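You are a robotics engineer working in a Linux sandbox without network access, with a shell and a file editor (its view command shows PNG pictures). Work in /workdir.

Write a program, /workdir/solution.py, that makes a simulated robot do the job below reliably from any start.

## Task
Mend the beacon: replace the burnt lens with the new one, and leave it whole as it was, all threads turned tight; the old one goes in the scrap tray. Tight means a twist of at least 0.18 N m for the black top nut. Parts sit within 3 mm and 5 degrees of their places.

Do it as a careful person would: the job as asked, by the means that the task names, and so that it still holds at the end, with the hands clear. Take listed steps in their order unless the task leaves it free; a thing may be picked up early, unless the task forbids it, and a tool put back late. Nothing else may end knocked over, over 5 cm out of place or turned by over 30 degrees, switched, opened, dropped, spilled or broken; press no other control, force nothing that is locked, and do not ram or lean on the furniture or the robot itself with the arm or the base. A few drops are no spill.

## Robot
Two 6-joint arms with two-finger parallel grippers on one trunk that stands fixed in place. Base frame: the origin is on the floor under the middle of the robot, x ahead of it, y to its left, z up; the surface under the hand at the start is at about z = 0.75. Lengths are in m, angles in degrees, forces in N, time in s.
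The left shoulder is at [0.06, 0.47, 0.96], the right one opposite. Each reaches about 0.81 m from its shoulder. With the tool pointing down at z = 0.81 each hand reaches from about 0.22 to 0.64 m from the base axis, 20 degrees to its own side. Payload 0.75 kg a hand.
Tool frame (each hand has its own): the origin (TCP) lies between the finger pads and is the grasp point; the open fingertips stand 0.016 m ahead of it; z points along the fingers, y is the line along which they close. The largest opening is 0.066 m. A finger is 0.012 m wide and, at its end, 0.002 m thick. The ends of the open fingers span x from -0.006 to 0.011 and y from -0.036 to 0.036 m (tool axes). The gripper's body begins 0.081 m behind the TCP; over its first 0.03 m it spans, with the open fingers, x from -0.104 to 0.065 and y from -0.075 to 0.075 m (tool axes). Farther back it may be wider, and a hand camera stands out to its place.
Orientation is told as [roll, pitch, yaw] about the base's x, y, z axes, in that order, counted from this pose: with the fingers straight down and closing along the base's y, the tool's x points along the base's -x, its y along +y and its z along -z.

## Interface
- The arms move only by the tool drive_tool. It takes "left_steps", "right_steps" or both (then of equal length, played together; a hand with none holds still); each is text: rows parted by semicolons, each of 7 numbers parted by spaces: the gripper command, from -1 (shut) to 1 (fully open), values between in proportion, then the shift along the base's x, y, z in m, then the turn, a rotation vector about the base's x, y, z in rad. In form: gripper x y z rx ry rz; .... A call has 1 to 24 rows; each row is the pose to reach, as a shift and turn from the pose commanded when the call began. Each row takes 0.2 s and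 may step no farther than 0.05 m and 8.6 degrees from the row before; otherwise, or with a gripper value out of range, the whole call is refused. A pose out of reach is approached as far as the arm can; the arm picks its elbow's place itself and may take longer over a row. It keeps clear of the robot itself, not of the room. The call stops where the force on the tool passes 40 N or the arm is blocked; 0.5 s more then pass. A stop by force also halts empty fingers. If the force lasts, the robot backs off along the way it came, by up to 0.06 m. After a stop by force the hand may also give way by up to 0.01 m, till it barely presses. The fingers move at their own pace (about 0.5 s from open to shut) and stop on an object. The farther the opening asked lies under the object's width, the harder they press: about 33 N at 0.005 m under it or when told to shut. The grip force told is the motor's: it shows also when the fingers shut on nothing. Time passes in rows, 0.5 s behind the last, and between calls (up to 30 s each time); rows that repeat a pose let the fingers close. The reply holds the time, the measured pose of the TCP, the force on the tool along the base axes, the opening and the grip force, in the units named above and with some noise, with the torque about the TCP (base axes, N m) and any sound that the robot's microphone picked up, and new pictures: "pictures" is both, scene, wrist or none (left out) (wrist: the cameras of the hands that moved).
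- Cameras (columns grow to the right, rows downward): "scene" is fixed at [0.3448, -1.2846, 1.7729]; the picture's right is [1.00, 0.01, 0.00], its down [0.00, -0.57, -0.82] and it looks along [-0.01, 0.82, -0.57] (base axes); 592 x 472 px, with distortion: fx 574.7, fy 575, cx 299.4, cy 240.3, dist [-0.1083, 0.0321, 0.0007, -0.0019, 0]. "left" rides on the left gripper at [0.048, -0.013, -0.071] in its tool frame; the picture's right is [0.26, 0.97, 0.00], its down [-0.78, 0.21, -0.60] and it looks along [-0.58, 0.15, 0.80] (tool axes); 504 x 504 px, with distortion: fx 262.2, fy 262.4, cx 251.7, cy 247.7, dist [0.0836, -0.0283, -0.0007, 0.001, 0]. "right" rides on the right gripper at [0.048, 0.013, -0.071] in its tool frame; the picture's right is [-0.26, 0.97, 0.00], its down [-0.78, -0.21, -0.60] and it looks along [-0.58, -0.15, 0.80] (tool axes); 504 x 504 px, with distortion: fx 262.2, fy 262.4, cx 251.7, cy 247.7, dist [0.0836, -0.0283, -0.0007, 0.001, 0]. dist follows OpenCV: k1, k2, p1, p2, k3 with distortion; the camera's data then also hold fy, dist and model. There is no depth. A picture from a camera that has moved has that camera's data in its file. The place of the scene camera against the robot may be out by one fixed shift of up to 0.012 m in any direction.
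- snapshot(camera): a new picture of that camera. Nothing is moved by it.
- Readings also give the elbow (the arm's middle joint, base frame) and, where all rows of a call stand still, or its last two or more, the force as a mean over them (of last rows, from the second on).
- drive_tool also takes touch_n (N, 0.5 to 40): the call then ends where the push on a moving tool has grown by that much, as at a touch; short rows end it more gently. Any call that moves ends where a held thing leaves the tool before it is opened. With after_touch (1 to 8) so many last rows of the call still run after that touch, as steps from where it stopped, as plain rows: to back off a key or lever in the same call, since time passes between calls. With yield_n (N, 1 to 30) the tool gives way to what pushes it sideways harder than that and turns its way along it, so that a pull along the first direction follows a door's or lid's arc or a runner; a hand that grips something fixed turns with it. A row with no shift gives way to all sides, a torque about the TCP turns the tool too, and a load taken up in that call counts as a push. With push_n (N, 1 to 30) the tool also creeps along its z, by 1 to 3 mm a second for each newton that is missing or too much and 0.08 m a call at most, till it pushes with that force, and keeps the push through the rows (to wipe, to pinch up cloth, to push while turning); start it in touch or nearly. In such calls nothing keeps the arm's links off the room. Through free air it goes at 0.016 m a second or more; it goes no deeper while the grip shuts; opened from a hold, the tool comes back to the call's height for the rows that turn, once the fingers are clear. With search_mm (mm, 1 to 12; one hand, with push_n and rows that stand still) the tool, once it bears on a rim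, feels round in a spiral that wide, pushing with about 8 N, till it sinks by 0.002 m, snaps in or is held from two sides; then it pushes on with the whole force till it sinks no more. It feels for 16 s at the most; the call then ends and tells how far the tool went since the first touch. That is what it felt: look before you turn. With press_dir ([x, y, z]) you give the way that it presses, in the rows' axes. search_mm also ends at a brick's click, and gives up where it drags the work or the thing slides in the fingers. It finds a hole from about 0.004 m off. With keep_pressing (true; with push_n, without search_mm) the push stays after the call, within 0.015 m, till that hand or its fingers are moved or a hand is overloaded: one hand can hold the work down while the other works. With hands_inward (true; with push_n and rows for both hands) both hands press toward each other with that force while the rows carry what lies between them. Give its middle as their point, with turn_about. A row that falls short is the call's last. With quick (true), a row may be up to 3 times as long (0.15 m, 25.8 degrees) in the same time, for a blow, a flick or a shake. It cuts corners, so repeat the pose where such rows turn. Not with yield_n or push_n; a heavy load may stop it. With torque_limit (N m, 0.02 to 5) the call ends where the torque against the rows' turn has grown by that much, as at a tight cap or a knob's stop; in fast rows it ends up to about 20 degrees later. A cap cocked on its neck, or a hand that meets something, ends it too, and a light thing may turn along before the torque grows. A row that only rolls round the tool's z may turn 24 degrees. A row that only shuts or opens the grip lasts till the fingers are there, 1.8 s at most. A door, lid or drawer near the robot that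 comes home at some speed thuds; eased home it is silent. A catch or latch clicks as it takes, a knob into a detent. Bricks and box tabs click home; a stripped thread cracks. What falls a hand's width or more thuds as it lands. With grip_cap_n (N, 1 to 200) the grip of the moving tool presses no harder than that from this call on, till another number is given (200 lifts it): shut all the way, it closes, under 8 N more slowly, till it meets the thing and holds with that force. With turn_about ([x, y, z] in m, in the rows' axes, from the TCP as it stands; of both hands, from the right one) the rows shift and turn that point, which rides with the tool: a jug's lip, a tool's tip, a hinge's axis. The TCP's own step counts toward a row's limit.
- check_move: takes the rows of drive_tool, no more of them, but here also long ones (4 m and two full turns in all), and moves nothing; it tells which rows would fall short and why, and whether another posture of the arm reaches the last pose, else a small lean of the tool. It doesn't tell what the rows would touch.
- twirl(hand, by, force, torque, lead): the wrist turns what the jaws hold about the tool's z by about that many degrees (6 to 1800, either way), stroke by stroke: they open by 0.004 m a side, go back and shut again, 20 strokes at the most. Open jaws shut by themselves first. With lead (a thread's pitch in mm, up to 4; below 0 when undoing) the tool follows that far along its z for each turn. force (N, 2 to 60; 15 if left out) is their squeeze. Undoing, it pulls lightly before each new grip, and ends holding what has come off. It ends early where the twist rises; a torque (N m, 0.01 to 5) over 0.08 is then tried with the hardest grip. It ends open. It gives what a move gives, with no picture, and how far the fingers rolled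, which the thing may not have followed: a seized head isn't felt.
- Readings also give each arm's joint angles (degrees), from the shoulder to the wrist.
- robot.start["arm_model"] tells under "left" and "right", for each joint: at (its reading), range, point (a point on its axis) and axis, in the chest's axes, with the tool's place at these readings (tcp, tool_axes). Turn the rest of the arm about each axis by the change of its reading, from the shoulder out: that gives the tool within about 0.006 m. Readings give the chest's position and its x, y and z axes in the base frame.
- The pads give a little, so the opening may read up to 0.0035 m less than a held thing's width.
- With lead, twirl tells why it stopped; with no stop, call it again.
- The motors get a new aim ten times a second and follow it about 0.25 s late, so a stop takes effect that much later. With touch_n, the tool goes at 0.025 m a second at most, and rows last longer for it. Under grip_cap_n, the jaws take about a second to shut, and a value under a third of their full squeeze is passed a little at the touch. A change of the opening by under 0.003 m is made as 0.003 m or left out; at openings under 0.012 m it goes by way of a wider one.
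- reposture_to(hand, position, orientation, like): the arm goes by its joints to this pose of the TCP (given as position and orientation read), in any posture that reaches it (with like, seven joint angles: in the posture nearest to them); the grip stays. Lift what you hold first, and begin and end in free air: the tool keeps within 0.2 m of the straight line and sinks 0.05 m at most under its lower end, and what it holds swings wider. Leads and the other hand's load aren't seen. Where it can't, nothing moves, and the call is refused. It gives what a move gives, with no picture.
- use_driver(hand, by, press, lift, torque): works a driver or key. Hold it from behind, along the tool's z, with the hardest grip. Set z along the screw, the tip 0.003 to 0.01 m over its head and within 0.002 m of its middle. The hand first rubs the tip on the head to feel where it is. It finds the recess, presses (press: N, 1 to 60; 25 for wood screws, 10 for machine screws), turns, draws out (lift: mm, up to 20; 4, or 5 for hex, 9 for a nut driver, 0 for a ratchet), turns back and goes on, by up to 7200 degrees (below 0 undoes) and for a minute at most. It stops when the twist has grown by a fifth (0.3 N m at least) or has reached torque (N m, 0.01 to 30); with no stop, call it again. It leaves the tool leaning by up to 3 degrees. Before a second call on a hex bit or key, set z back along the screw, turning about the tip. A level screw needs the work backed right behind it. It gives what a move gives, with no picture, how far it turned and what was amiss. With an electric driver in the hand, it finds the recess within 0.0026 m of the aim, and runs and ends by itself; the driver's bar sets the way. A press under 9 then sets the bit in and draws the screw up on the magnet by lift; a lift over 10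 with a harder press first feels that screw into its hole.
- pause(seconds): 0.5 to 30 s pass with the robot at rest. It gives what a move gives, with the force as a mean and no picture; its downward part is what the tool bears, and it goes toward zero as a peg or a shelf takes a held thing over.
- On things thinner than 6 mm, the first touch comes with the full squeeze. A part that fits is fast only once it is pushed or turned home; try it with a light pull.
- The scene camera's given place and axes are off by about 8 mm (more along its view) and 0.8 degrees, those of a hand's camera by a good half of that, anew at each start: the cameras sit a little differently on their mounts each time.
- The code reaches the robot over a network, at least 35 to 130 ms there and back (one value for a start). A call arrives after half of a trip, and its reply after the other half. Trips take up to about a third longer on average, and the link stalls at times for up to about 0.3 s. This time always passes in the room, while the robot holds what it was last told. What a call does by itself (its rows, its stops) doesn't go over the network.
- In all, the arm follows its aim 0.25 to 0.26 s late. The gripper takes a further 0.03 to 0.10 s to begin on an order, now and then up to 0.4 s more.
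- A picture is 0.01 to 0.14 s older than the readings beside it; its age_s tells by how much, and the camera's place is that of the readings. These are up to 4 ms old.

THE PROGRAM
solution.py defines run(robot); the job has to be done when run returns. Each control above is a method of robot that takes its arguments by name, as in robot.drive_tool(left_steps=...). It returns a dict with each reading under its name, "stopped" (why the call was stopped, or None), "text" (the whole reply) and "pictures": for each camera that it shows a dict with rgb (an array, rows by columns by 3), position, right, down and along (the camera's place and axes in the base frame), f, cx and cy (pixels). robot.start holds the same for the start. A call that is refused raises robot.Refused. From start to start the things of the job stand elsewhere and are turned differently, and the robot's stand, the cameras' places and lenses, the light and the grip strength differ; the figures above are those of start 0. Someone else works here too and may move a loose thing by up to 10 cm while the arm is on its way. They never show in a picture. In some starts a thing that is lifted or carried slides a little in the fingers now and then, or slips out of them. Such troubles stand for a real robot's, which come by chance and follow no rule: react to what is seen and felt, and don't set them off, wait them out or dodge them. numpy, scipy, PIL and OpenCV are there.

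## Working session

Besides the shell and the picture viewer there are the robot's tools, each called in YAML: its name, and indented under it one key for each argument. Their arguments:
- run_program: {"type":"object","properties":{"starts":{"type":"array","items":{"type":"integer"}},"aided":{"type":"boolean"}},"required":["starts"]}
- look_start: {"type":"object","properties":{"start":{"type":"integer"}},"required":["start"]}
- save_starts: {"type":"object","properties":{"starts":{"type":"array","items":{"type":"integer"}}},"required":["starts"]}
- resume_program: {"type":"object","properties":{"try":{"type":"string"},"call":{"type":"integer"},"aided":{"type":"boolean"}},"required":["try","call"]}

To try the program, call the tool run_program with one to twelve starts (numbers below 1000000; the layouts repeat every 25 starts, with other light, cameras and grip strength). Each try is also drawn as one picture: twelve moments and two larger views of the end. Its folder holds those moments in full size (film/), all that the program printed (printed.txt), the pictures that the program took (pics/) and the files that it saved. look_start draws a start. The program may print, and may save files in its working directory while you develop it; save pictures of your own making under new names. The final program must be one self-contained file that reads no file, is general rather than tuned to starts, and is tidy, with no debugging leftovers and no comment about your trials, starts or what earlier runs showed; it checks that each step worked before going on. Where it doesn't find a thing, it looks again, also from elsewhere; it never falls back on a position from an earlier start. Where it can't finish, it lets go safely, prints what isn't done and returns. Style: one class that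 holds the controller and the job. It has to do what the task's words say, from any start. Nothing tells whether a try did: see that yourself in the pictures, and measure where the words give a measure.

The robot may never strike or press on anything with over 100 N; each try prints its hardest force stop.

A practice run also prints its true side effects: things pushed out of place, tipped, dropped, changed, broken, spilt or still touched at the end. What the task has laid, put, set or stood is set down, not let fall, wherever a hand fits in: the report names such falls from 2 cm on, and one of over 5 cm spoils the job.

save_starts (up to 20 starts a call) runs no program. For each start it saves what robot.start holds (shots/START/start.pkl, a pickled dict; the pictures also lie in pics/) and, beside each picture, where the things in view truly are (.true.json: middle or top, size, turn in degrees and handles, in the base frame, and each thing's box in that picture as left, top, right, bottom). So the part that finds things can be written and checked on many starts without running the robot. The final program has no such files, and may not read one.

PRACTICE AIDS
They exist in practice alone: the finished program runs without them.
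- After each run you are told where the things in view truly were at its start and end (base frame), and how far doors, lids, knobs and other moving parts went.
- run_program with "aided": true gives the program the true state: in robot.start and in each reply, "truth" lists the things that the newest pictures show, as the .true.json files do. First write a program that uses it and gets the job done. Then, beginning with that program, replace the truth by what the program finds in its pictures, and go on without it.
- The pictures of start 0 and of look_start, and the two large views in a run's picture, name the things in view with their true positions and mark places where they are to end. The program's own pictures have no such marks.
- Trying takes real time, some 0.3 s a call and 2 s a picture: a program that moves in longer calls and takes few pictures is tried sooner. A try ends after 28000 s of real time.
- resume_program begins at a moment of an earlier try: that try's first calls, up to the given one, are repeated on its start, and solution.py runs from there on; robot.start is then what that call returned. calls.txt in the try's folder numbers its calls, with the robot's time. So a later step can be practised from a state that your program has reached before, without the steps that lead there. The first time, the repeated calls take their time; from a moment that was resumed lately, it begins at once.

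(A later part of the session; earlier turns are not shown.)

run_program:
  starts: [312,1009,1132,1103,1129,1095,1078,1114,1120,1012]
  aided: true

```text
start 312: the program ran to its end; ended at 841 s after 495 calls; force stops 0; side effects: none; picture: runs/051_start312/film.png
truly, at the start (base frame, m): beacon base middle [0.39, 0.182, 0.863], turned -83.0 degrees; green lens middle [0.39, 0.182, 0.832], turned -83.0 degrees; new lens middle [0.388, 0.175, 0.766], turned -102.0 degrees; red lens middle [0.39, 0.182, 0.896], turned -83.0 degrees; white sounder middle [0.39, 0.182, 0.924], turned -83.0 degrees; black top nut middle [0.39, 0.182, 0.947], turned -83.0 degrees; burnt lens middle [0.39, 0.182, 0.864], turned -83.0 degrees; col scrap top [0.348, -0.009, 0.754], turned 100.0 degrees; scrap tray middle [0.348, -0.009, 0.764], turned 100.0 degrees; hard drive middle [0.542, -0.085, 0.76], turned -89.0 degrees; patch lead middle [0.553, 0.109, 0.753]; steel parts dish middle [0.54, 0.285, 0.771], turned -90.0 degrees; flat screwdriver middle [0.57, 0.63, 1.295], turned -90.0 degrees; right patch plug middle [0.618, 0.01, 0.757], turned -90.0 degrees; hard drive middle [0.543, -0.216, 0.76], turned -91.0 degrees; left patch plug middle [0.618, 0.11, 0.757], turned -90.0 degrees
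truly, at the end (base frame, m): beacon base middle [0.392, 0.174, 0.833], turned -85.0 degrees; green lens middle [0.392, 0.174, 0.802], turned -85.0 degrees; new lens middle [0.392, 0.175, 0.834], turned -80.0 degrees; red lens middle [0.391, 0.173, 0.866], turned -85.0 degrees; white sounder middle [0.391, 0.174, 0.894], turned -85.0 degrees; black top nut middle [0.392, 0.174, 0.917], turned -11.0 degrees; burnt lens middle [0.351, -0.009, 0.77], turned -106.0 degrees; col scrap top [0.348, -0.009, 0.754], turned 100.0 degrees; case screw middle [0.522, 0.273, 0.768], turned 10.0 degrees; cross screwdriver middle [0.485, -0.505, 0.765], turned -86.0 degrees; steel parts dish middle [0.54, 0.285, 0.771], turned -90.0 degrees
truly, parts that move: cable tester power switch slides from 0 (shut) to 12 (open) mm: 0 at the start, 0 to 0 on the way, 0 at the end
The beacon is mended.

start 1009: the program ran to its end; ended at 706 s after 452 calls; force stops 0; side effects: none; picture: runs/051_start1009/film.png
truly, at the start (base frame, m): beacon base middle [0.289, 0.106, 0.833], turned -80.0 degrees; green lens middle [0.289, 0.106, 0.802], turned -80.0 degrees; new lens middle [0.33, 0.205, 0.766], turned -85.0 degrees; red lens middle [0.289, 0.106, 0.866], turned -80.0 degrees; white sounder middle [0.289, 0.106, 0.894], turned -80.0 degrees; black top nut middle [0.289, 0.106, 0.917], turned -80.0 degrees; burnt lens middle [0.289, 0.106, 0.834], turned -80.0 degrees; col scrap top [0.355, -0.117, 0.754], turned -83.0 degrees; scrap tray middle [0.355, -0.117, 0.764], turned -83.0 degrees; hard drive middle [0.542, -0.035, 0.76], turned -88.0 degrees; hard drive middle [0.543, -0.166, 0.76], turned -91.0 degrees; hard drive middle [0.542, -0.295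, 0.76], turned -89.0 degrees; steel parts dish middle [0.54, 0.335, 0.771], turned -90.0 degrees; right patch plug middle [0.618, 0.06, 0.757], turned -90.0 degrees; patch lead middle [0.552, 0.159, 0.753]; label print button middle [0.705, -0.22, 0.822], slid to -0.0 (shut 0.0, open 0.002)
truly, at the end (base frame, m): beacon base middle [0.286, 0.108, 0.833], turned -85.0 degrees; green lens middle [0.286, 0.108, 0.802], turned -85.0 degrees; new lens middle [0.286, 0.109, 0.834], turned 126.0 degrees; red lens middle [0.286, 0.109, 0.866], turned -87.0 degrees; white sounder middle [0.287, 0.108, 0.894], turned -86.0 degrees; black top nut middle [0.286, 0.108, 0.917], turned 0.0 degrees; burnt lens middle [0.357, -0.118, 0.77], turned -57.0 degrees; col scrap top [0.355, -0.117, 0.754], turned -83.0 degrees; scrap tray middle [0.355, -0.117, 0.764], turned -83.0 degrees; cross screwdriver middle [0.485, -0.455, 0.765], turned -86.0 degrees
truly, parts that move: label print button slides from 0 (shut) to 2 (open) mm: -0 at the start, -0 to -0 on the way, -0 at the end; dock clone button slides from 0 (shut) to 2 (open) mm: -0 at the start, -0 to -0 on the way, -0 at the end; dock test button slides from 0 (shut) to 2 (open) mm: -0 at the start, -0 to -0 on the way, -0 at the end; cable tester power switch slides from 0 (shut) to 12 (open) mm: 0 at the start, 0 to 0 on the way, 0 at the end; cable test button slides from 0 (shut) to 2 (open) mm: -0 at the start, -0 to -0 on the way, -0 at the end
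Trouble: the new lens didn't slide home.
The beacon is mended.

start 1132: the program ran to its end; ended at 1094 s after 672 calls; force stops 0; side effects: none; picture: runs/051_start1132/film.png
truly, at the start (base frame, m): beacon base middle [0.501, -0.085, 0.833], turned -114.0 degrees; green lens middle [0.501, -0.085, 0.802], turned -114.0 degrees; new lens middle [0.508, 0.026, 0.766], turned -66.0 degrees; red lens middle [0.501, -0.085, 0.866], turned -114.0 degrees; white sounder middle [0.501, -0.085, 0.894], turned -114.0 degrees; black top nut middle [0.501, -0.085, 0.917], turned -114.0 degrees; burnt lens middle [0.501, -0.085, 0.834], turned -114.0 degrees; col scrap top [0.415, -0.324, 0.754], turned -101.0 degrees; scrap tray middle [0.415, -0.324, 0.764], turned -101.0 degrees; hard drive middle [0.642, -0.235, 0.76], turned -89.0 degrees; case screw middle [0.622, 0.123, 0.768], turned 10.0 degrees; hard drive middle [0.643, -0.366, 0.76], turned -91.0 degrees; steel parts dish middle [0.64, 0.135, 0.771], turned -90.0 degrees; case screw middle [0.66, 0.117, 0.768], turned 125.0 degrees; patch lead middle [0.652, -0.041, 0.753]; right patch plug middle [0.718, -0.14, 0.757], turned -90.0 degrees
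truly, at the end (base frame, m): beacon base middle [0.5, -0.085, 0.833], turned -114.0 degrees; green lens middle [0.5, -0.085, 0.802], turned -114.0 degrees; new lens middle [0.5, -0.086, 0.834], turned -68.0 degrees; red lens middle [0.501, -0.085, 0.866], turned -115.0 degrees; white sounder middle [0.5, -0.086, 0.894], turned -115.0 degrees; black top nut middle [0.5, -0.085, 0.917], turned 74.0 degrees; burnt lens middle [0.417, -0.324, 0.77], turned -161.0 degrees; col scrap top [0.415, -0.324, 0.754], turned -101.0 degrees; scrap tray middle [0.415, -0.324, 0.764], turned -101.0 degrees
truly, parts that move: cable tester power switch slides from 0 (shut) to 12 (open) mm: 0 at the start, 0 to 0 on the way, 0 at the end; label print button slides from 0 (shut) to 2 (open) mm: -0 at the start, -0 to -0 on the way, -0 at the end; cable test button slides from 0 (shut) to 2 (open) mm: -0 at the start, -0 to -0 on the way, -0 at the end; dock clone button slides from 0 (shut) to 2 (open) mm: -0 at the start, -0 to -0 on the way, -0 at the end
The beacon is mended.

start 1103: the program ran to its end; ended at 704 s after 442 calls; force stops 0; side effects: none; picture: runs/051_start1103/film.png
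truly, at the start (base frame, m): beacon base middle [0.36, 0.066, 0.833], turned -85.0 degrees; green lens middle [0.36, 0.066, 0.802], turned -85.0 degrees; new lens middle [0.343, 0.194, 0.766], turned -68.0 degrees; red lens middle [0.36, 0.066, 0.866], turned -85.0 degrees; white sounder middle [0.36, 0.066, 0.894], turned -85.0 degrees; black top nut middle [0.36, 0.066, 0.917], turned -85.0 degrees; burnt lens middle [0.36, 0.066, 0.834], turned -85.0 degrees; col scrap top [0.405, -0.218, 0.754], turned -129.0 degrees; case screw middle [0.572, 0.223, 0.768], turned 10.0 degrees; scrap tray middle [0.405, -0.218, 0.764], turned -129.0 degrees; steel parts dish middle [0.59, 0.235, 0.771], turned -90.0 degrees; case screw middle [0.6, 0.255, 0.768], turned -70.0 degrees; patch lead middle [0.602, 0.059, 0.753]
truly, at the end (base frame, m): beacon base middle [0.359, 0.065, 0.833], turned -85.0 degrees; green lens middle [0.359, 0.066, 0.802], turned -85.0 degrees; new lens middle [0.359, 0.065, 0.834], turned -91.0 degrees; red lens middle [0.359, 0.066, 0.866], turned -61.0 degrees; white sounder middle [0.36, 0.065, 0.894], turned -91.0 degrees; black top nut middle [0.359, 0.065, 0.917], turned 11.0 degrees; burnt lens middle [0.404, -0.219, 0.77], turned -89.0 degrees; col scrap top [0.405, -0.219, 0.754], turned -129.0 degrees; scrap tray middle [0.405, -0.219, 0.764], turned -129.0 degrees
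truly, parts that move: dock clone button slides from 0 (shut) to 2 (open) mm: -0 at the start, -0 to -0 on the way, -0 at the end; dock test button slides from 0 (shut) to 2 (open) mm: -0 at the start, -0 to -0 on the way, -0 at the end; label print button slides from 0 (shut) to 2 (open) mm: -0 at the start, -0 to -0 on the way, -0 at the end
Trouble: the sounder slipped out of the fingers.
Trouble: the new lens slipped out of the fingers.
The beacon is mended.

start 1129: the program ran to its end; ended at 664 s after 441 calls; force stops 0; side effects: none; picture: runs/051_start1129/film.png
truly, at the start (base frame, m): beacon base middle [0.407, 0.04, 0.833], turned -114.0 degrees; green lens middle [0.407, 0.04, 0.802], turned -114.0 degrees; new lens middle [0.451, 0.211, 0.766], turned -111.0 degrees; red lens middle [0.407, 0.04, 0.866], turned -114.0 degrees; white sounder middle [0.407, 0.04, 0.894], turned -114.0 degrees; black top nut middle [0.407, 0.04, 0.917], turned -114.0 degrees; burnt lens middle [0.407, 0.04, 0.834], turned -114.0 degrees; col scrap top [0.357, -0.153, 0.754], turned -108.0 degrees; scrap tray middle [0.357, -0.153, 0.764], turned -108.0 degrees; hard drive middle [0.592, -0.085, 0.76], turned -88.0 degrees; case screw middle [0.572, 0.273, 0.768], turned 10.0 degrees; hard drive middle [0.593, -0.216, 0.76], turned -91.0 degrees; patch lead middle [0.602, 0.109, 0.753]; steel parts dish middle [0.59, 0.285, 0.771], turned -90.0 degrees; case screw middle [0.61, 0.267, 0.768], turned 125.0 degrees; right patch plug middle [0.668, 0.01, 0.757], turned -90.0 degrees
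truly, at the end (base frame, m): beacon base middle [0.398, 0.039, 0.833], turned -127.0 degrees; green lens middle [0.398, 0.039, 0.802], turned -127.0 degrees; new lens middle [0.397, 0.039, 0.834], turned -145.0 degrees; red lens middle [0.397, 0.04, 0.866], turned -128.0 degrees; white sounder middle [0.397, 0.04, 0.894], turned -128.0 degrees; black top nut middle [0.398, 0.039, 0.917], turned 30.0 degrees; burnt lens middle [0.358, -0.155, 0.77], turned -162.0 degrees; col scrap top [0.357, -0.153, 0.754], turned -108.0 degrees; scrap tray middle [0.357, -0.153, 0.764], turned -108.0 degrees
truly, parts that move: cable tester power switch slides from 0 (shut) to 12 (open) mm: 0 at the start, 0 to 0 on the way, 0 at the end; label print button slides from 0 (shut) to 2 (open) mm: -0 at the start, -0 to -0 on the way, -0 at the end; dock clone button slides from 0 (shut) to 2 (open) mm: -0 at the start, -0 to -0 on the way, -0 at the end
The beacon is mended.

start 1095: the program ran to its end; ended at 699 s after 426 calls; force stops 0; side effects: none; picture: runs/051_start1095/film.png
truly, at the start (base frame, m): beacon base middle [0.355, 0.028, 0.833], turned -97.0 degrees; green lens middle [0.355, 0.028, 0.802], turned -97.0 degrees; new lens middle [0.366, 0.123, 0.766], turned -82.0 degrees; red lens middle [0.355, 0.028, 0.866], turned -97.0 degrees; white sounder middle [0.355, 0.028, 0.894], turned -97.0 degrees; black top nut middle [0.355, 0.028, 0.917], turned -97.0 degrees; burnt lens middle [0.355, 0.028, 0.834], turned -97.0 degrees; col scrap top [0.282, -0.232, 0.754], turned -95.0 degrees; case screw middle [0.472, 0.173, 0.768], turned 10.0 degrees; steel parts dish middle [0.49, 0.185, 0.771], turned -90.0 degrees; case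 screw middle [0.5, 0.205, 0.768], turned -70.0 degrees; case screw middle [0.51, 0.167, 0.768], turned 125.0 degrees; patch lead middle [0.502, 0.009, 0.753]; scrap tray middle [0.282, -0.232, 0.764], turned -95.0 degrees; paper ball middle [0.588, 0.262, 0.768]; left patch plug middle [0.568, 0.01, 0.757], turned -90.0 degrees
truly, at the end (base frame, m): beacon base middle [0.355, 0.031, 0.833], turned -102.0 degrees; green lens middle [0.356, 0.03, 0.802], turned -102.0 degrees; new lens middle [0.356, 0.031, 0.834], turned 157.0 degrees; red lens middle [0.356, 0.031, 0.866], turned -102.0 degrees; white sounder middle [0.356, 0.03, 0.894], turned -101.0 degrees; black top nut middle [0.355, 0.031, 0.917], turned -33.0 degrees; burnt lens middle [0.284, -0.234, 0.77], turned -140.0 degrees; col scrap top [0.282, -0.232, 0.754], turned -95.0 degrees; scrap tray middle [0.282, -0.232, 0.764], turned -95.0 degrees; hard drive middle [0.493, -0.316, 0.76], turned -91.0 degrees; case screw middle [0.472, 0.173, 0.768], turned 10.0 degrees; case screw middle [0.5, 0.205, 0.768], turned -70.0 degrees; hard drive middle [0.492, -0.445, 0.76], turned -89.0 degrees; flat screwdriver middle [0.52, 0.53, 1.295], turned -90.0 degrees; steel parts dish middle [0.49, 0.185, 0.771], turned -90.0 degrees; hard drive middle [0.492, -0.185, 0.76], turned -89.0 degrees
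truly, parts that move: cable tester power switch slides from 0 (shut) to 12 (open) mm: 0 at the start, 0 to 0 on the way, 0 at the end; label print button slides from 0 (shut) to 2 (open) mm: -0 at the start, -0 to -0 on the way, -0 at the end; cable test button slides from 0 (shut) to 2 (open) mm: -0 at the start, -0 to -0 on the way, -0 at the end; dock clone button slides from 0 (shut) to 2 (open) mm: -0 at the start, -0 to -0 on the way, -0 at the end
The beacon is mended.

start 1078: the program ran to its end; ended at 646 s after 418 calls; force stops 0; side effects: none; picture: runs/051_start1078/film.png
truly, at the start (base frame, m): beacon base middle [0.36, 0.066, 0.833], turned -85.0 degrees; green lens middle [0.36, 0.066, 0.802], turned -85.0 degrees; new lens middle [0.343, 0.194, 0.766], turned -68.0 degrees; red lens middle [0.36, 0.066, 0.866], turned -85.0 degrees; white sounder middle [0.36, 0.066, 0.894], turned -85.0 degrees; black top nut middle [0.36, 0.066, 0.917], turned -85.0 degrees; burnt lens middle [0.36, 0.066, 0.834], turned -85.0 degrees; col scrap top [0.405, -0.218, 0.754], turned -129.0 degrees; scrap tray middle [0.405, -0.218, 0.764], turned -129.0 degrees; hard drive middle [0.592, -0.135, 0.76], turned -88.0 degrees; case screw middle [0.572, 0.223, 0.768], turned 10.0 degrees; patch lead middle [0.602, 0.059, 0.753]; hard drive middle [0.593, -0.266, 0.76], turned -91.0 degrees; steel parts dish middle [0.59, 0.235, 0.771], turned -90.0 degrees; right patch plug middle [0.668, -0.04, 0.757], turned -90.0 degrees; left patch plug middle [0.668, 0.06, 0.757], turned -90.0 degrees
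truly, at the end (base frame, m): beacon base middle [0.36, 0.071, 0.833], turned -88.0 degrees; green lens middle [0.36, 0.071, 0.802], turned -88.0 degrees; new lens middle [0.36, 0.071, 0.834], turned -94.0 degrees; red lens middle [0.359, 0.072, 0.866], turned -64.0 degrees; white sounder middle [0.36, 0.072, 0.894], turned -87.0 degrees; black top nut middle [0.36, 0.071, 0.917], turned -18.0 degrees; burnt lens middle [0.407, -0.22, 0.77], turned -152.0 degrees; col scrap top [0.405, -0.218, 0.754], turned -129.0 degrees; scrap tray middle [0.405, -0.218, 0.764], turned -129.0 degrees
truly, parts that move: label print button slides from 0 (shut) to 2 (open) mm: -0 at the start, -0 to -0 on the way, -0 at the end; dock clone button slides from 0 (shut) to 2 (open) mm: -0 at the start, -0 to -0 on the way, -0 at the end; cable test button slides from 0 (shut) to 2 (open) mm: -0 at the start, -0 to -0 on the way, -0 at the end; cable tester power switch slides from 0 (shut) to 12 (open) mm: 0 at the start, 0 to 0 on the way, 0 at the end
Trouble: the new lens isn't where it was.
The beacon is mended.

start 1114: the program ran to its end; ended at 646 s after 408 calls; force stops 0; side effects: none; picture: runs/051_start1114/film.png
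truly, at the start (base frame, m): beacon base middle [0.287, 0.132, 0.833], turned -88.0 degrees; green lens middle [0.287, 0.132, 0.802], turned -88.0 degrees; new lens middle [0.632, 0.113, 0.768], turned 117.0 degrees; red lens middle [0.287, 0.132, 0.866], turned -88.0 degrees; white sounder middle [0.287, 0.132, 0.894], turned -88.0 degrees; black top nut middle [0.287, 0.132, 0.917], turned -88.0 degrees; burnt lens middle [0.287, 0.132, 0.834], turned -88.0 degrees; col scrap top [0.286, -0.061, 0.754], turned -102.0 degrees; scrap tray middle [0.286, -0.061, 0.764], turned -102.0 degrees; flat screwdriver middle [0.52, 0.53, 1.295], turned -90.0 degrees; patch lead middle [0.502, 0.009, 0.753]; torch middle [0.63, 0.53, 1.302], turned -78.0 degrees; case screw middle [0.472, 0.173, 0.768], turned 10.0 degrees; hard drive middle [0.492, -0.185, 0.76], turned -89.0 degrees; steel parts dish middle [0.49, 0.185, 0.771], turned -90.0 degrees; left patch plug middle [0.568, 0.01, 0.757], turned -90.0 degrees
truly, at the end (base frame, m): beacon base middle [0.287, 0.132, 0.833], turned -88.0 degrees; green lens middle [0.287, 0.132, 0.802], turned -88.0 degrees; new lens middle [0.287, 0.131, 0.834], turned 26.0 degrees; red lens middle [0.287, 0.131, 0.866], turned -89.0 degrees; white sounder middle [0.287, 0.131, 0.894], turned -89.0 degrees; black top nut middle [0.287, 0.132, 0.917], turned 66.0 degrees; burnt lens middle [0.287, -0.059, 0.77], turned -110.0 degrees; col scrap top [0.286, -0.061, 0.754], turned -102.0 degrees; scrap tray middle [0.286, -0.061, 0.764], turned -102.0 degrees; hard drive middle [0.493, -0.316, 0.76], turned -91.0 degrees; case screw middle [0.472, 0.173, 0.768], turned 10.0 degrees; hard drive middle [0.492, -0.445, 0.76], turned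 -89.0 degrees; flat screwdriver middle [0.52, 0.53, 1.295], turned -90.0 degrees; case screw middle [0.5, 0.205, 0.768], turned -70.0 degrees; steel parts dish middle [0.49, 0.185, 0.771], turned -90.0 degrees; hard drive middle [0.492, -0.185, 0.76], turned -89.0 degrees
truly, parts that move: cable tester power switch slides from 0 (shut) to 12 (open) mm: 0 at the start, 0 to 0 on the way, 0 at the end; cable test button slides from 0 (shut) to 2 (open) mm: -0 at the start, -0 to -0 on the way, -0 at the end; desk lamp switch slides from 0 (shut) to 2 (open) mm: -0 at the start, -0 to -0 on the way, -0 at the end
The beacon is mended.

start 1120: the program ran to its end; ended at 921 s after 578 calls; force stops 0; side effects: none; picture: runs/051_start1120/film.png
truly, at the start (base frame, m): beacon base middle [0.355, 0.028, 0.833], turned -97.0 degrees; green lens middle [0.355, 0.028, 0.802], turned -97.0 degrees; new lens middle [0.366, 0.123, 0.766], turned -82.0 degrees; red lens middle [0.355, 0.028, 0.866], turned -97.0 degrees; white sounder middle [0.355, 0.028, 0.894], turned -97.0 degrees; black top nut middle [0.355, 0.028, 0.917], turned -97.0 degrees; burnt lens middle [0.355, 0.028, 0.834], turned -97.0 degrees; col scrap top [0.282, -0.232, 0.754], turned -95.0 degrees; scrap tray middle [0.282, -0.232, 0.764], turned -95.0 degrees; hard drive middle [0.492, -0.185, 0.76], turned -89.0 degrees; patch lead middle [0.502, 0.009, 0.753]; right patch plug middle [0.568, -0.09, 0.757], turned -90.0 degrees; hard drive middle [0.493, -0.316, 0.76], turned -91.0 degrees; left patch plug middle [0.568, 0.01, 0.757], turned -90.0 degrees; case screw middle [0.472, 0.173, 0.768], turned 10.0 degrees; cable tester power switch middle [0.672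, -0.137, 0.783], slid to 0.0 (shut 0.0, open 0.012)
truly, at the end (base frame, m): beacon base middle [0.35, 0.03, 0.833], turned -98.0 degrees; green lens middle [0.35, 0.029, 0.802], turned -98.0 degrees; new lens middle [0.35, 0.029, 0.834], turned 169.0 degrees; red lens middle [0.35, 0.031, 0.866], turned -93.0 degrees; white sounder middle [0.35, 0.031, 0.894], turned -75.0 degrees; black top nut middle [0.35, 0.03, 0.917], turned -49.0 degrees; burnt lens middle [0.283, -0.234, 0.77], turned -75.0 degrees; col scrap top [0.282, -0.232, 0.754], turned -95.0 degrees; scrap tray middle [0.282, -0.232, 0.764], turned -95.0 degrees; hard drive middle [0.493, -0.316, 0.76], turned -91.0 degrees; case screw middle [0.472, 0.173, 0.768], turned 10.0 degrees; case screw middle [0.5, 0.205, 0.768], turned -70.0 degrees; hard drive middle [0.492, -0.445, 0.76], turned -89.0 degrees; steel parts dish middle [0.49, 0.185, 0.771], turned -90.0 degrees; flat screwdriver middle [0.52, 0.53, 1.295], turned -90.0 degrees; hard drive middle [0.492, -0.185, 0.76], turned -89.0 degrees
truly, parts that move: cable tester power switch slides from 0 (shut) to 12 (open) mm: 0 at the start, 0 to 0 on the way, 0 at the end; label print button slides from 0 (shut) to 2 (open) mm: -0 at the start, -0 to -0 on the way, -0 at the end; cable test button slides from 0 (shut) to 2 (open) mm: -0 at the start, -0 to -0 on the way, -0 at the end; dock clone button slides from 0 (shut) to 2 (open) mm: -0 at the start, -0 to -0 on the way, -0 at the end
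The beacon is mended.

start 1012: the program ran to its end; ended at 824 s after 488 calls; force stops 0; side effects: none; picture: runs/051_start1012/film.png
truly, at the start (base frame, m): beacon base middle [0.39, 0.182, 0.863], turned -83.0 degrees; green lens middle [0.39, 0.182, 0.832], turned -83.0 degrees; new lens middle [0.388, 0.175, 0.766], turned -102.0 degrees; red lens middle [0.39, 0.182, 0.896], turned -83.0 degrees; white sounder middle [0.39, 0.182, 0.924], turned -83.0 degrees; black top nut middle [0.39, 0.182, 0.947], turned -83.0 degrees; burnt lens middle [0.39, 0.182, 0.864], turned -83.0 degrees; col scrap top [0.348, -0.009, 0.754], turned 100.0 degrees; scrap tray middle [0.348, -0.009, 0.764], turned 100.0 degrees; hard drive middle [0.542, -0.085, 0.76], turned -89.0 degrees; patch lead middle [0.553, 0.109, 0.753]; flat screwdriver middle [0.57, 0.63, 1.295], turned -90.0 degrees; steel parts dish middle [0.54, 0.285, 0.771], turned -90.0 degrees; hard drive middle [0.543, -0.216, 0.76], turned -91.0 degrees; right patch plug middle [0.618, 0.01, 0.757], turned -90.0 degrees; left patch plug middle [0.618, 0.11, 0.757], turned -90.0 degrees
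truly, at the end (base frame, m): beacon base middle [0.394, 0.187, 0.833], turned -91.0 degrees; green lens middle [0.394, 0.187, 0.802], turned -90.0 degrees; new lens middle [0.394, 0.188, 0.834], turned -101.0 degrees; red lens middle [0.394, 0.187, 0.866], turned -97.0 degrees; white sounder middle [0.394, 0.187, 0.894], turned -92.0 degrees; black top nut middle [0.394, 0.187, 0.917], turned 36.0 degrees; burnt lens middle [0.353, -0.009, 0.77], turned -61.0 degrees; col scrap top [0.348, -0.009, 0.754], turned 100.0 degrees; case screw middle [0.522, 0.273, 0.768], turned 10.0 degrees; cross screwdriver middle [0.485, -0.505, 0.765], turned -86.0 degrees
The beacon is mended.
```

```bash
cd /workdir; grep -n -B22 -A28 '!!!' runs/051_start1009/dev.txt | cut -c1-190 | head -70
```

```text
228- 211   364     reach(left, [288 103 949] h-67 l1, 0.0050) -> None miss [-1.5 -0.3  0.9 -0.2 -0.1 -0.2]
229- 212   364     . pic 212 new score 0.93 share 0.81 like 0.72 moved [-0.0  0.0 -0.0 -0.0  0.1  0.2]
230- 212   364     . pic 212 beacon score 1.00 share 0.71 like 0.60 moved [ 0.1 -0.1  0.3  0.5  0.8  0.0]
231- 212   364     learn(pic212, ) -> True B [288.2 104.6 749.9] yaw 10.2 true [289.0 105.0 750.0] -79.0 tilt 0
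232- 218   369     aim(left, [ 1.5  0.3 26.5], [288.2 104.6 749.9]) -> None tcp-B [  0.3  -0.9 197.1] w 47.8 Fz 0.5 M 0.04 foot-B [ -0.7   0.8 170.6] tilt [ 0.6 -0.2]
233- 219   370        > {'touch_n': 4} stopped in row 4 (left hand): the force on the tool changed by as much as was asked; the commanded pose now lies on the row's line, as far along as the
234- 220   371     rise(left, -0.0139, 0.0030, touch_n=4) -> stopped in row 4 (left hand): the force on the tool changed by as much as was asked; the commanded pose now lies on the row's lin
235- 221   373     rise(left, -0.0074, 0.0030, touch_n=7) -> None tcp-B [  0.3  -1.0 183.1] w 47.8 Fz 0.0 M -0.01 foot-B [ -0.6   0.8 156.6] tilt [ 0.5 -0.4]
236- 221   373    feel_for_rod ends -> True tcp-B [  0.3  -1.0 183.1] w 47.8 Fz 0.0 M -0.01 foot-B [ -0.6   0.8 156.6] tilt [ 0.5 -0.4]
237- 222   374       > {'touch_n': 12} stopped in row 4 (left hand): the force on the tool changed by as much as was asked; the commanded pose now lies on the row's line, as far along as the
238- 223   375    rise(left, -0.0826, 0.0080, touch_n=12) -> stopped in row 4 (left hand): the force on the tool changed by as much as was asked; the commanded pose now lies on the row's lin
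239- 225   383       > {'touch_n': 4} stopped in row 13 (left hand): the force on the tool changed by as much as was asked; the commanded pose now lies on the row's line, as far along as the
240- 226   384    rise(left, -0.0909, 0.0030, touch_n=4) -> stopped in row 13 (left hand): the force on the tool changed by as much as was asked; the commanded pose now lies on the row's lin
241- 227   386       > {'touch_n': 4} stopped in row 3 (left hand): the force on the tool changed by as much as was asked; the commanded pose now lies on the row's line, as far along as the 
242- 228   386    rise(left, -0.0134, 0.0030, touch_n=4) -> stopped in row 3 (left hand): the force on the tool changed by as much as was asked; the commanded pose now lies on the row's line
243- 229   388       > {'touch_n': 8} stopped in row 3 (left hand): the force on the tool changed by as much as was asked; the commanded pose now lies on the row's line, as far along as the 
244- 230   388    rise(left, -0.0131, 0.0030, touch_n=8) -> stopped in row 3 (left hand): the force on the tool changed by as much as was asked; the commanded pose now lies on the row's line
245- 231   390       > {'touch_n': 8} stopped in row 4 (left hand): the force on the tool changed by as much as was asked; the commanded pose now lies on the row's line, as far along as the 
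246- 232   391    rise(left, -0.0131, 0.0030, touch_n=8) -> stopped in row 4 (left hand): the force on the tool changed by as much as was asked; the commanded pose now lies on the row's line
247- 233   393       > {'touch_n': 14} stopped in row 6 (left hand): the force on the tool changed by as much as was asked; the commanded pose now lies on the row's line, as far along as the
248- 234   393    rise(left, -0.0130, 0.0030, touch_n=14) -> stopped in row 6 (left hand): the force on the tool changed by as much as was asked; the commanded pose now lies on the row's lin
249- 234   393    lower(left, 0.8179) -> 0.0062 tcp-B [  0.1  -0.8 100.6] w 47.6 Fz 0.0 M 0.01 foot-B [-1.0  1.1 74.2] tilt [ 0.9 -0.5]
250: 234   393    !!! thread RuntimeError("the new lens didn't slide home") 
251- 234   393  recover()
252- 236   395  put_aside(left)
253- 237   399   rise(left, 0.1137, 0.0100) -> None tcp-B [  0.8  -1.0 213.2] w 47.6 Fz -1.1 M -0.05 foot-B [ -0.2   1.0 186.8] tilt [ 0.8 -0.8]
254- 238   399   . pic 238 new score 0.94 share 0.81 like 0.92 moved [ 0.8  0.8 -6.0 -0.1  0.1 -0.0]
255- 238   399   set_down(left, [], [], 0)
256- 239   404    travel(left, [270 270 837] h-45 l1) -> None miss [ 0.8 -0.3  0.9  0.1  0.0 -0.2]
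257- 240   404    . pic 240 new score 0.94 share 0.81 like 0.72 moved [ 0.3  0.2 -0.3  0.2 -0.5  0.0]
258- 240   404    shows(pic240, [270 270 750] h-0 l0, 0.0340, 0) -> True 
259- 243   409       > {'touch_n': 4} stopped in row 6 (left hand): the force on the tool changed by as much as was asked; the commanded pose now lies on the row's line, as far along as the 
260- 244   410    rise(left, -0.0138, 0.0030, touch_n=4) -> stopped in row 6 (left hand): the force on the tool changed by as much as was asked; the commanded pose now lies on the row's line
261- 244   410    lower(left, 0.7500) -> -0.0008 tcp-B [-20.3 167.4  32.2] w 47.6 Fz 1.2 M 0.00 foot-B [-20.7 167.8  -0.6] tilt [ 0.1 -0.3]
262- 248   414    . pic 248 new score 1.00 share 1.00 like 0.60 moved [-0.4  0.5 -0.2  1.1  0.2  0.1]
263- 248   414   set_down ends -> None tray [ 351.7 -120.0  764.0] true [ 355.0 -117.0  764.0] nut [407.3 131.1 760.8] true [410.0 133.0 761.0] sounder [408.0  52.3 761.5] true [411.0  55.0 
264- 248   414  shift(new)
265- 248   414   pick(left, new, [268 273 749] h-89 l0, [270 272 778] h-22 l0)
266- 249   416    travel(left, [270 272 833] h-22 l0) -> None miss [-0.6  1.0 -0.8  0.1  0.2  0.3]
267- 250   416    . pic 250 new score 1.00 share 1.00 like 0.60 moved [-0.3  0.4  0.2  1.1  0.5  0.0]
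268- 253   421    reach(left, [270 272 778] h-22 l0, pace=0.0080, touch_n=15) -> None miss [-1.4  0.6 -0.3  0.1  0.1 -0.2]
269- 255   423    aim(left, [2.0 0.0 9.0], [267.8 272.8 769.3]) -> None tcp-B [-18.5 168.0  29.1] w 65.5 Fz -0.9 M -0.05
270- 256   424    shut(left, new, 25) -> True tcp-B [-18.8 167.4  29.6] w 48.6 Fz -0.5 M 0.02
271- 257   426    rise(left, 0.0150, 0.0060) -> None tcp-B [-18.2 167.1  44.4] w 48.6 Fz -2.9 M -0.02 foot-B [-20.0 168.0  14.3] tilt [ 0.1 -0.1]
272- 258   428    rise(left, 0.0409, 0.0100) -> None tcp-B [-18.0 166.7  86.5] w 48.6 Fz -2.0 M -0.03 foot-B [-19.8 167.6  56.4] tilt [ 0.3 -0.2]
273- 259   428    . pic 259 new score 0.91 share 0.80 like 0.90 moved [ 0.2  0.6  0.4  0.8  0.1 -0.0]
274- 259   428   thread(left)
275- 259   428    face_beacon(left, [289 103 848] h-67 l1)
276- 260   432     travel(left, [292 101 975] h-67 l1) -> None miss [-0.4 -0.1 -0.2  0.2  0.2  0.2]
277- 261   432     . pic 261 new score 0.89 share 0.81 like 0.92 moved [-0.3 -0.4  0.3 -0.5  0.3  0.2]
278- 261   432     . pic 261 beacon score 0.99 share 0.70 like 0.60 moved [-0.4  0.3  0.2 -0.4  0.3 -0.1]
```

```bash
cd /workdir && grep -n -B6 -A12 '!!!' runs/051_start1078/dev.txt | cut -c1-170 | head -30; for n in 1132 1120; do echo == $n; grep -E '^ *[0-9]+ +[0-9]+  (shift|unscrew|tighten|check|find|survey|carry)|plan_strokes|END' runs/051_start$n/dev.txt | cut -c1-120; grep -c 'feel_for_rod(' runs/051_start$n/dev.txt; done
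```

```text
207- 189   323   set_down ends -> None new [336.5 195.0 763.8] true [343.0 194.0 766.0] tray [ 400.7 -217.9  764.0] true [ 405.0 -218.0  764.0] nut [468.3 131.2 761.5] tr
208- 189   323  shift(new)
209- 189   323   pick(left, new, [337 195 748] h0 l0, [338 194 777] h-22 l0)
210- 191   330    travel(right, [ 210 -330 1070] h57 l6) -> None miss [ 0.2  0.5 -0.9 -0.4  0.1 -0.2]
211- 192   334    travel(left, [338 194 832] h-22 l0) -> None miss [-1.5  0.6 -1.1  0.1  0.0  0.1]
212- 193   334    . pic 193 new score 0.09 share 1.00 like 0.27 moved [  4.6  20.2 -11.8   4.8  -0.6   1.9]
213: 193   334    !!! pick RuntimeError("the new lens isn't where it was") 
214- 193   334  recover()
215- 195   336  find(new)
216- 196   339   travel(left, [276 276 961] h-45 l14) -> None miss [-0.2  0.5 -2.6  0.5  0.4  0.2]
217- 197   339   . pic 197 detect new merit 0.94 score 0.97 [362.0 281.3 762.5] tilt 3
218- 198   343   travel(left, [330 340 881] h-49 l23) -> None miss [-0.6  0.6 -0.2 -0.2 -0.1  0.2]
219- 199   343   . pic 199 detect new merit 0.94 score 0.97 [360.1 279.4 763.4] tilt 1
220- 199   343  find ends -> None new [360.1 279.4 763.4] true [366.0 279.0 766.0] tray [ 400.7 -217.9  764.0] true [ 405.0 -218.0  764.0] nut [468.3 131.2 761.5] true [4
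221- 199   343  shift(new)
222- 199   343   pick(left, new, [360 279 747] h-0 l0, [362 279 776] h-23 l0)
223- 200   348    travel(left, [362 279 831] h-23 l0) -> None miss [-0.6  0.4 -0.7 -0.0  0.0 -0.1]
224- 201   348    . pic 201 new score 1.00 share 1.00 like 0.60 moved [-1.4  2.0  2.5  0.5 -1.1  0.3]
225- 204   352    reach(left, [360 280 779] h-23 l0, pace=0.0080, touch_n=15) -> None miss [ 0.1 -0.8  1.6  0.0  0.0  0.1]
== 1132
   0     0  survey()
  32    75  survey ends -> None new? [508.4  27.4 766.0] true [508.0  26.0 766.0] tray? [ 409.7 -323.9  764.0] true [ 41
  32    75  find(new)
  36    90  find ends -> None new [507.8  25.0 765.6] true [508.0  26.0 766.0] tray? [ 409.7 -323.9  764.0] true [ 415.0
  36    90  find(tray)
  41   100  find ends -> None new [507.8  25.0 765.6] true [508.0  26.0 766.0] tray [ 410.9 -324.4  764.0] true [ 415.0 
  41   100  unscrew()
  45   108   plan_strokes() ->  right swing 72 lean 12
 268   458  shift(sounder, to_tray=False, park=True)
 290   491  shift(red, to_tray=False, park=True)
 310   522  shift(burnt, to_tray=True, park=False)
 336   562  shift(new)
 361   600  shift(new)
 396   652  shift(red)
 427   691  shift(sounder)
 454   728  shift(nut)
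 486   769  tighten()
 489   773   plan_strokes() ->  right swing 72 lean 20
 667  1085  check()
 672  1094  END mishaps {} corner [295.0 250.0] [] cpu 36
4
== 1120
   0     0  survey()
  30    72  survey ends -> None new? [362.7 130.2 766.0] true [366.0 123.0 766.0] tray? [ 279.3 -230.5  764.0] true [ 28
  30    72  find(new)
  34    90  find ends -> None new [361.2 128.5 764.1] true [366.0 123.0 766.0] tray? [ 279.3 -230.5  764.0] true [ 282.0
  34    90  find(tray)
  39   101  find ends -> None new [361.2 128.5 764.1] true [366.0 123.0 766.0] tray [ 283.7 -225.8  764.0] true [ 282.0 
  39   101  unscrew()
  43   111   plan_strokes() ->  left swing 135 lean 0
 136   246  shift(sounder, to_tray=False, park=True)
 160   281  shift(red, to_tray=False, park=True)
 179   312  find(red)
 185   325  find ends -> None new [361.2 128.5 764.1] true [366.0 123.0 766.0] tray [ 283.7 -225.8  764.0] true [ 282.0 
 185   325  shift(burnt, to_tray=True, park=False)
 208   365  shift(new)
 240   420  shift(red)
 265   459  shift(sounder)
 291   498  shift(nut)
 401   626  tighten()
 404   630   plan_strokes() ->  left swing 135 lean 0
 523   800  check()
 528   811  carry_beacon([], [], 0.3664)
 553   848  find_beacon()
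 569   895  check()
 578   921  END mishaps {} corner [185.0 315.0] [] cpu 50
11
```

```bash
cd /workdir && awk '$1>=172 && $1<=185' runs/051_start1120/dev.txt | grep -v '>  *{' | cut -c1-200; echo; awk '$1>=299 && $1<=402' runs/051_start1120/dev.txt | grep -E 'pic [0-9]+ nut|feel_for_rod|aim|learn' | cut -c1-175 | head -60
```

```text
 175   308    rise(left, -0.0126, 0.0030, touch_n=4) -> stopped in row 7 (left hand): the force on the tool changed by as much as was asked; the commanded pose now lies on the row's line, as far along
 175   308    lower(left, 0.7500) -> 0.0007 tcp-B [ -81.2 -126.2   28.2] w 48.6 Fz 0.0 M 0.00 foot-B [ -81.1 -126.3    0.9] tilt [-0.1  0.4]
 179   312    . pic 179 red score 1.00 share 1.00 like 0.45 moved [ 1.1 -0.3 -0.8 -0.9 -0.9  0.2]
 179   312   set_down ends -> None new [361.2 128.5 764.1] true [366.0 123.0 766.0] tray [ 283.7 -225.8  764.0] true [ 282.0 -232.0  764.0] nut [291.1 190.6 761.4] true [299.0 184.0 761.0] sounder [34
 179   312  find(red)
 181   318   travel(left, [ 210  330 1070] h-57 l6) -> None miss [ 1.1  0.3 -0.4  0.1  0.2  0.1]
 182   321   travel(right, [ 228 -184  959] h61 l14) -> None miss [-1.4 -0.7 -0.5  0.1  0.0 -0.1]
 183   321   . pic 183 detect red merit 0.91 score 0.94 [277.0 -88.3 759.6] tilt 2
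 184   325   travel(right, [ 270 -158  878] h78 l23) -> None miss [-2.3 -0.8 -0.2 -0.1  0.2  0.2]
 185   325   . pic 185 detect red merit 0.81 score 0.97 [274.8 -88.7 763.6] tilt 1
 185   325  find ends -> None new [361.2 128.5 764.1] true [366.0 123.0 766.0] tray [ 283.7 -225.8  764.0] true [ 282.0 -232.0  764.0] nut [291.1 190.6 761.4] true [299.0 184.0 761.0] sounder [349.6 2
 185   325  shift(burnt, to_tray=True, park=False)
 185   325   pick(right, burnt, [351  35 818] h-0 l0, [351  36 847] h68 l10)
 185   325    face_beacon(right, [351  36 847] h68 l10)

 301   512    aim(left, [2.0 0.0 9.0], [290.2 189.2 766.4]) -> None tcp-B [-60.6 154.4  22.4] w 65.9 Fz 0.9 M 0.06
 305   518    . pic 305 nut score 0.96 share 0.68 like 0.96 moved [ 0.2 -1.7  0.4 -2.1  0.7  0.0]
 307   522     . pic 307 nut score 0.85 share 0.70 like 0.87 moved [-0.4  0.2  0.1  0.5  1.8  0.3]
 307   522     learn(pic307, ) -> True B [352.0  33.6 749.8] yaw -6.1 true [356.0  28.0 750.0] -97.0 tilt 0
 308   524    feel_for_rod(left, [0.0 0.0 0.0])
 310   525     . pic 310 nut score 0.53 share 0.78 like 0.86 moved [ 0.9  3.5 -3.3 -5.7 -6.1 -0.6]
 310   525     . pic 310 nut score 0.63 share 0.74 like 0.94 moved [ 2.3 -4.2  3.5 -4.6 -9.3 -0.0]
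 310   525     learn(pic310, ) -> True B [351.2  34.3 749.8] yaw -6.2 true [356.0  28.0 750.0] -97.0 tilt 0
 315   530     aim(left, [ 1.5  0.2 21.2], [351.2  34.3 749.8]) -> None tcp-B [  0.6  -1.4 187.4] w 25.9 Fz -0.5 M -0.01 foot-B [ -0.1  -0.1 166.2] tilt [ 1.4 -1.0]
 321   537    feel_for_rod ends -> False tcp-B [  1.0  -1.7 187.3] w 25.9 Fz -0.1 M -0.02 foot-B [  0.4  -0.5 166.1] tilt [ 1.2 -0.8]
 321   537    feel_for_rod(left, [1.4 0.0 0.0])
 324   539     . pic 324 nut score 0.79 share 0.68 like 0.87 moved [ 0.2 -0.0 -0.4 -1.3 -0.1  0.0]
 324   539     learn(pic324, ) -> True B [351.1  34.9 749.8] yaw -6.1 true [356.0  28.0 750.0] -97.0 tilt 0
 330   544     aim(left, [ 1.5 -0.1 21.5], [352.5  34.9 749.8]) -> None tcp-B [  1.9  -1.3 195.3] w 25.9 Fz -0.8 M -0.04 foot-B [  1.8  -0.4 173.8] tilt [-0.1 -1.0]
 336   552    feel_for_rod ends -> False tcp-B [  2.1  -3.4 186.9] w 25.9 Fz 0.0 M -0.04 foot-B [  2.2  -2.7 165.4] tilt [-0.5 -0.5]
 336   552    feel_for_rod(left, [-1.1  0.8  0.0])
 339   555     . pic 339 nut score 0.92 share 0.76 like 0.87 moved [-0.2 -1.9  0.4 -7.7  0.7  0.0]
 339   555     learn(pic339, ) -> True B [350.8  35.4 749.8] yaw -6.2 true [356.0  28.0 750.0] -97.0 tilt 0
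 340   556     aim(left, [ 3.4  0.1 21.0], [349.7  36.2 749.8]) -> None tcp-B [ -0.3  -1.4 196.4] w 25.9 Fz 0.7 M 0.02 foot-B [ -0.9   0.8 175.3] tilt [ 1.9 -6.5]
 346   564    feel_for_rod ends -> False tcp-B [  0.6  -3.0 185.7] w 25.9 Fz -0.9 M 0.03 foot-B [  0.0  -1.1 164.5] tilt [ 1.8 -5.9]
 346   564    feel_for_rod(left, [ 0.4 -1.3  0.0])
 348   565     . pic 348 nut score 1.00 share 0.74 like 0.96 moved [ 0.1 -0.1 -0.0 -0.3 -0.4  0.3]
 348   565     learn(pic348, ) -> True B [351.1  34.1 749.8] yaw -6.2 true [356.0  28.0 750.0] -97.0 tilt 0
 351   568     aim(left, [ 3.5  0.1 21.0], [351.5  32.8 749.8]) -> None tcp-B [  0.7  -0.8 193.8] w 25.9 Fz -0.7 M 0.00 foot-B [  0.8  -1.3 172.5] tilt [0.1 0.9]
 357   575    feel_for_rod ends -> False tcp-B [  0.7   0.3 187.4] w 25.9 Fz 0.2 M 0.01 foot-B [  0.8  -0.2 166.1] tilt [0.1 0.9]
 357   575    feel_for_rod(left, [0.4 1.3 0.0])
 359   577     . pic 359 nut score 0.97 share 0.75 like 0.96 moved [-0.1 -0.6 -0.1 -3.0  0.3 -0.3]
 359   577     learn(pic359, ) -> True B [351.1  33.5 749.8] yaw -6.0 true [356.0  28.0 750.0] -97.0 tilt 0
 361   579     aim(left, [ 4.1  0.1 20.9], [351.5  34.9 749.8]) -> None tcp-B [  0.6   0.9 194.4] w 25.9 Fz 0.1 M 0.05 foot-B [  0.6   1.4 173.1] tilt [ 0.6 -2.0]
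 367   586    feel_for_rod ends -> False tcp-B [  0.4  -0.8 187.7] w 25.9 Fz -0.4 M 0.01 foot-B [  0.3  -0.4 166.4] tilt [ 0.6 -1.7]
 367   586    feel_for_rod(left, [-1.1 -0.8  0.0])
 369   587     . pic 369 nut score 0.98 share 0.68 like 0.87 moved [-0.1 -1.4  0.1 -6.4  0.5  0.0]
 369   587     learn(pic369, ) -> True B [351.1  33.4 749.8] yaw -6.0 true [356.0  28.0 750.0] -97.0 tilt 0
 370   588     aim(left, [ 5.4  0.3 20.6], [350.0  32.5 749.8]) -> None tcp-B [ -0.7  -1.5 193.8] w 25.9 Fz -0.2 M 0.01 foot-B [ -0.9  -0.5 172.6] tilt [ 1.8 -5.5]
 376   596    feel_for_rod ends -> False tcp-B [  0.8  -2.3 185.1] w 25.9 Fz 0.8 M 0.03 foot-B [  0.6  -1.6 163.9] tilt [ 1.9 -4.9]
 376   596    feel_for_rod(left, [2.6 0.0 0.0])
 378   598     . pic 378 nut score 0.74 share 0.71 like 0.96 moved [-0.0 -2.6  2.5 -1.2  3.4  0.4]
 378   598     . pic 378 nut score 0.72 share 0.71 like 0.96 moved [-0.0 -2.3  1.6 -1.1  3.6  0.0]
 378   598     learn(pic378, ) -> True B [351.1  33.4 749.8] yaw -5.9 true [356.0  28.0 750.0] -97.0 tilt 0
 381   600     aim(left, [ 6.4  0.5 20.1], [353.7  33.4 749.8]) -> None tcp-B [  1.8   0.0 194.0] w 25.9 Fz -0.6 M 0.02 foot-B [  2.4  -0.0 172.9] tilt [ 0.6 -3.9]
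 386   608    feel_for_rod ends -> False tcp-B [  5.4  -7.6 185.6] w 25.9 Fz 6.2 M -0.02 foot-B [  6.4  -8.4 164.4] tilt [-0.6 -1.8]
 386   608    feel_for_rod(left, [1.6 2.0 0.0])
 388   610     . pic 388 nut score 0.98 share 0.68 like 0.78 moved [-0.1 -1.5  0.2 -6.9  1.2 -0.1]
 388   610     learn(pic388, ) -> True B [351.0  33.3 749.8] yaw -5.9 true [356.0  28.0 750.0] -97.0 tilt 0
 391   612     aim(left, [ 7.6  0.6 19.7], [352.6  35.3 749.8]) -> None tcp-B [  1.4   2.4 192.7] w 25.9 Fz -0.7 M -0.06 foot-B [  1.9   2.2 171.6] tilt [ 0.9 -6.4]
 395   618    feel_for_rod ends -> True tcp-B [ -0.4   0.9 183.8] w 25.6 Fz -1.6 M -0.04 foot-B [  0.0   0.6 162.8] tilt [ 1.3 -6.1]
```

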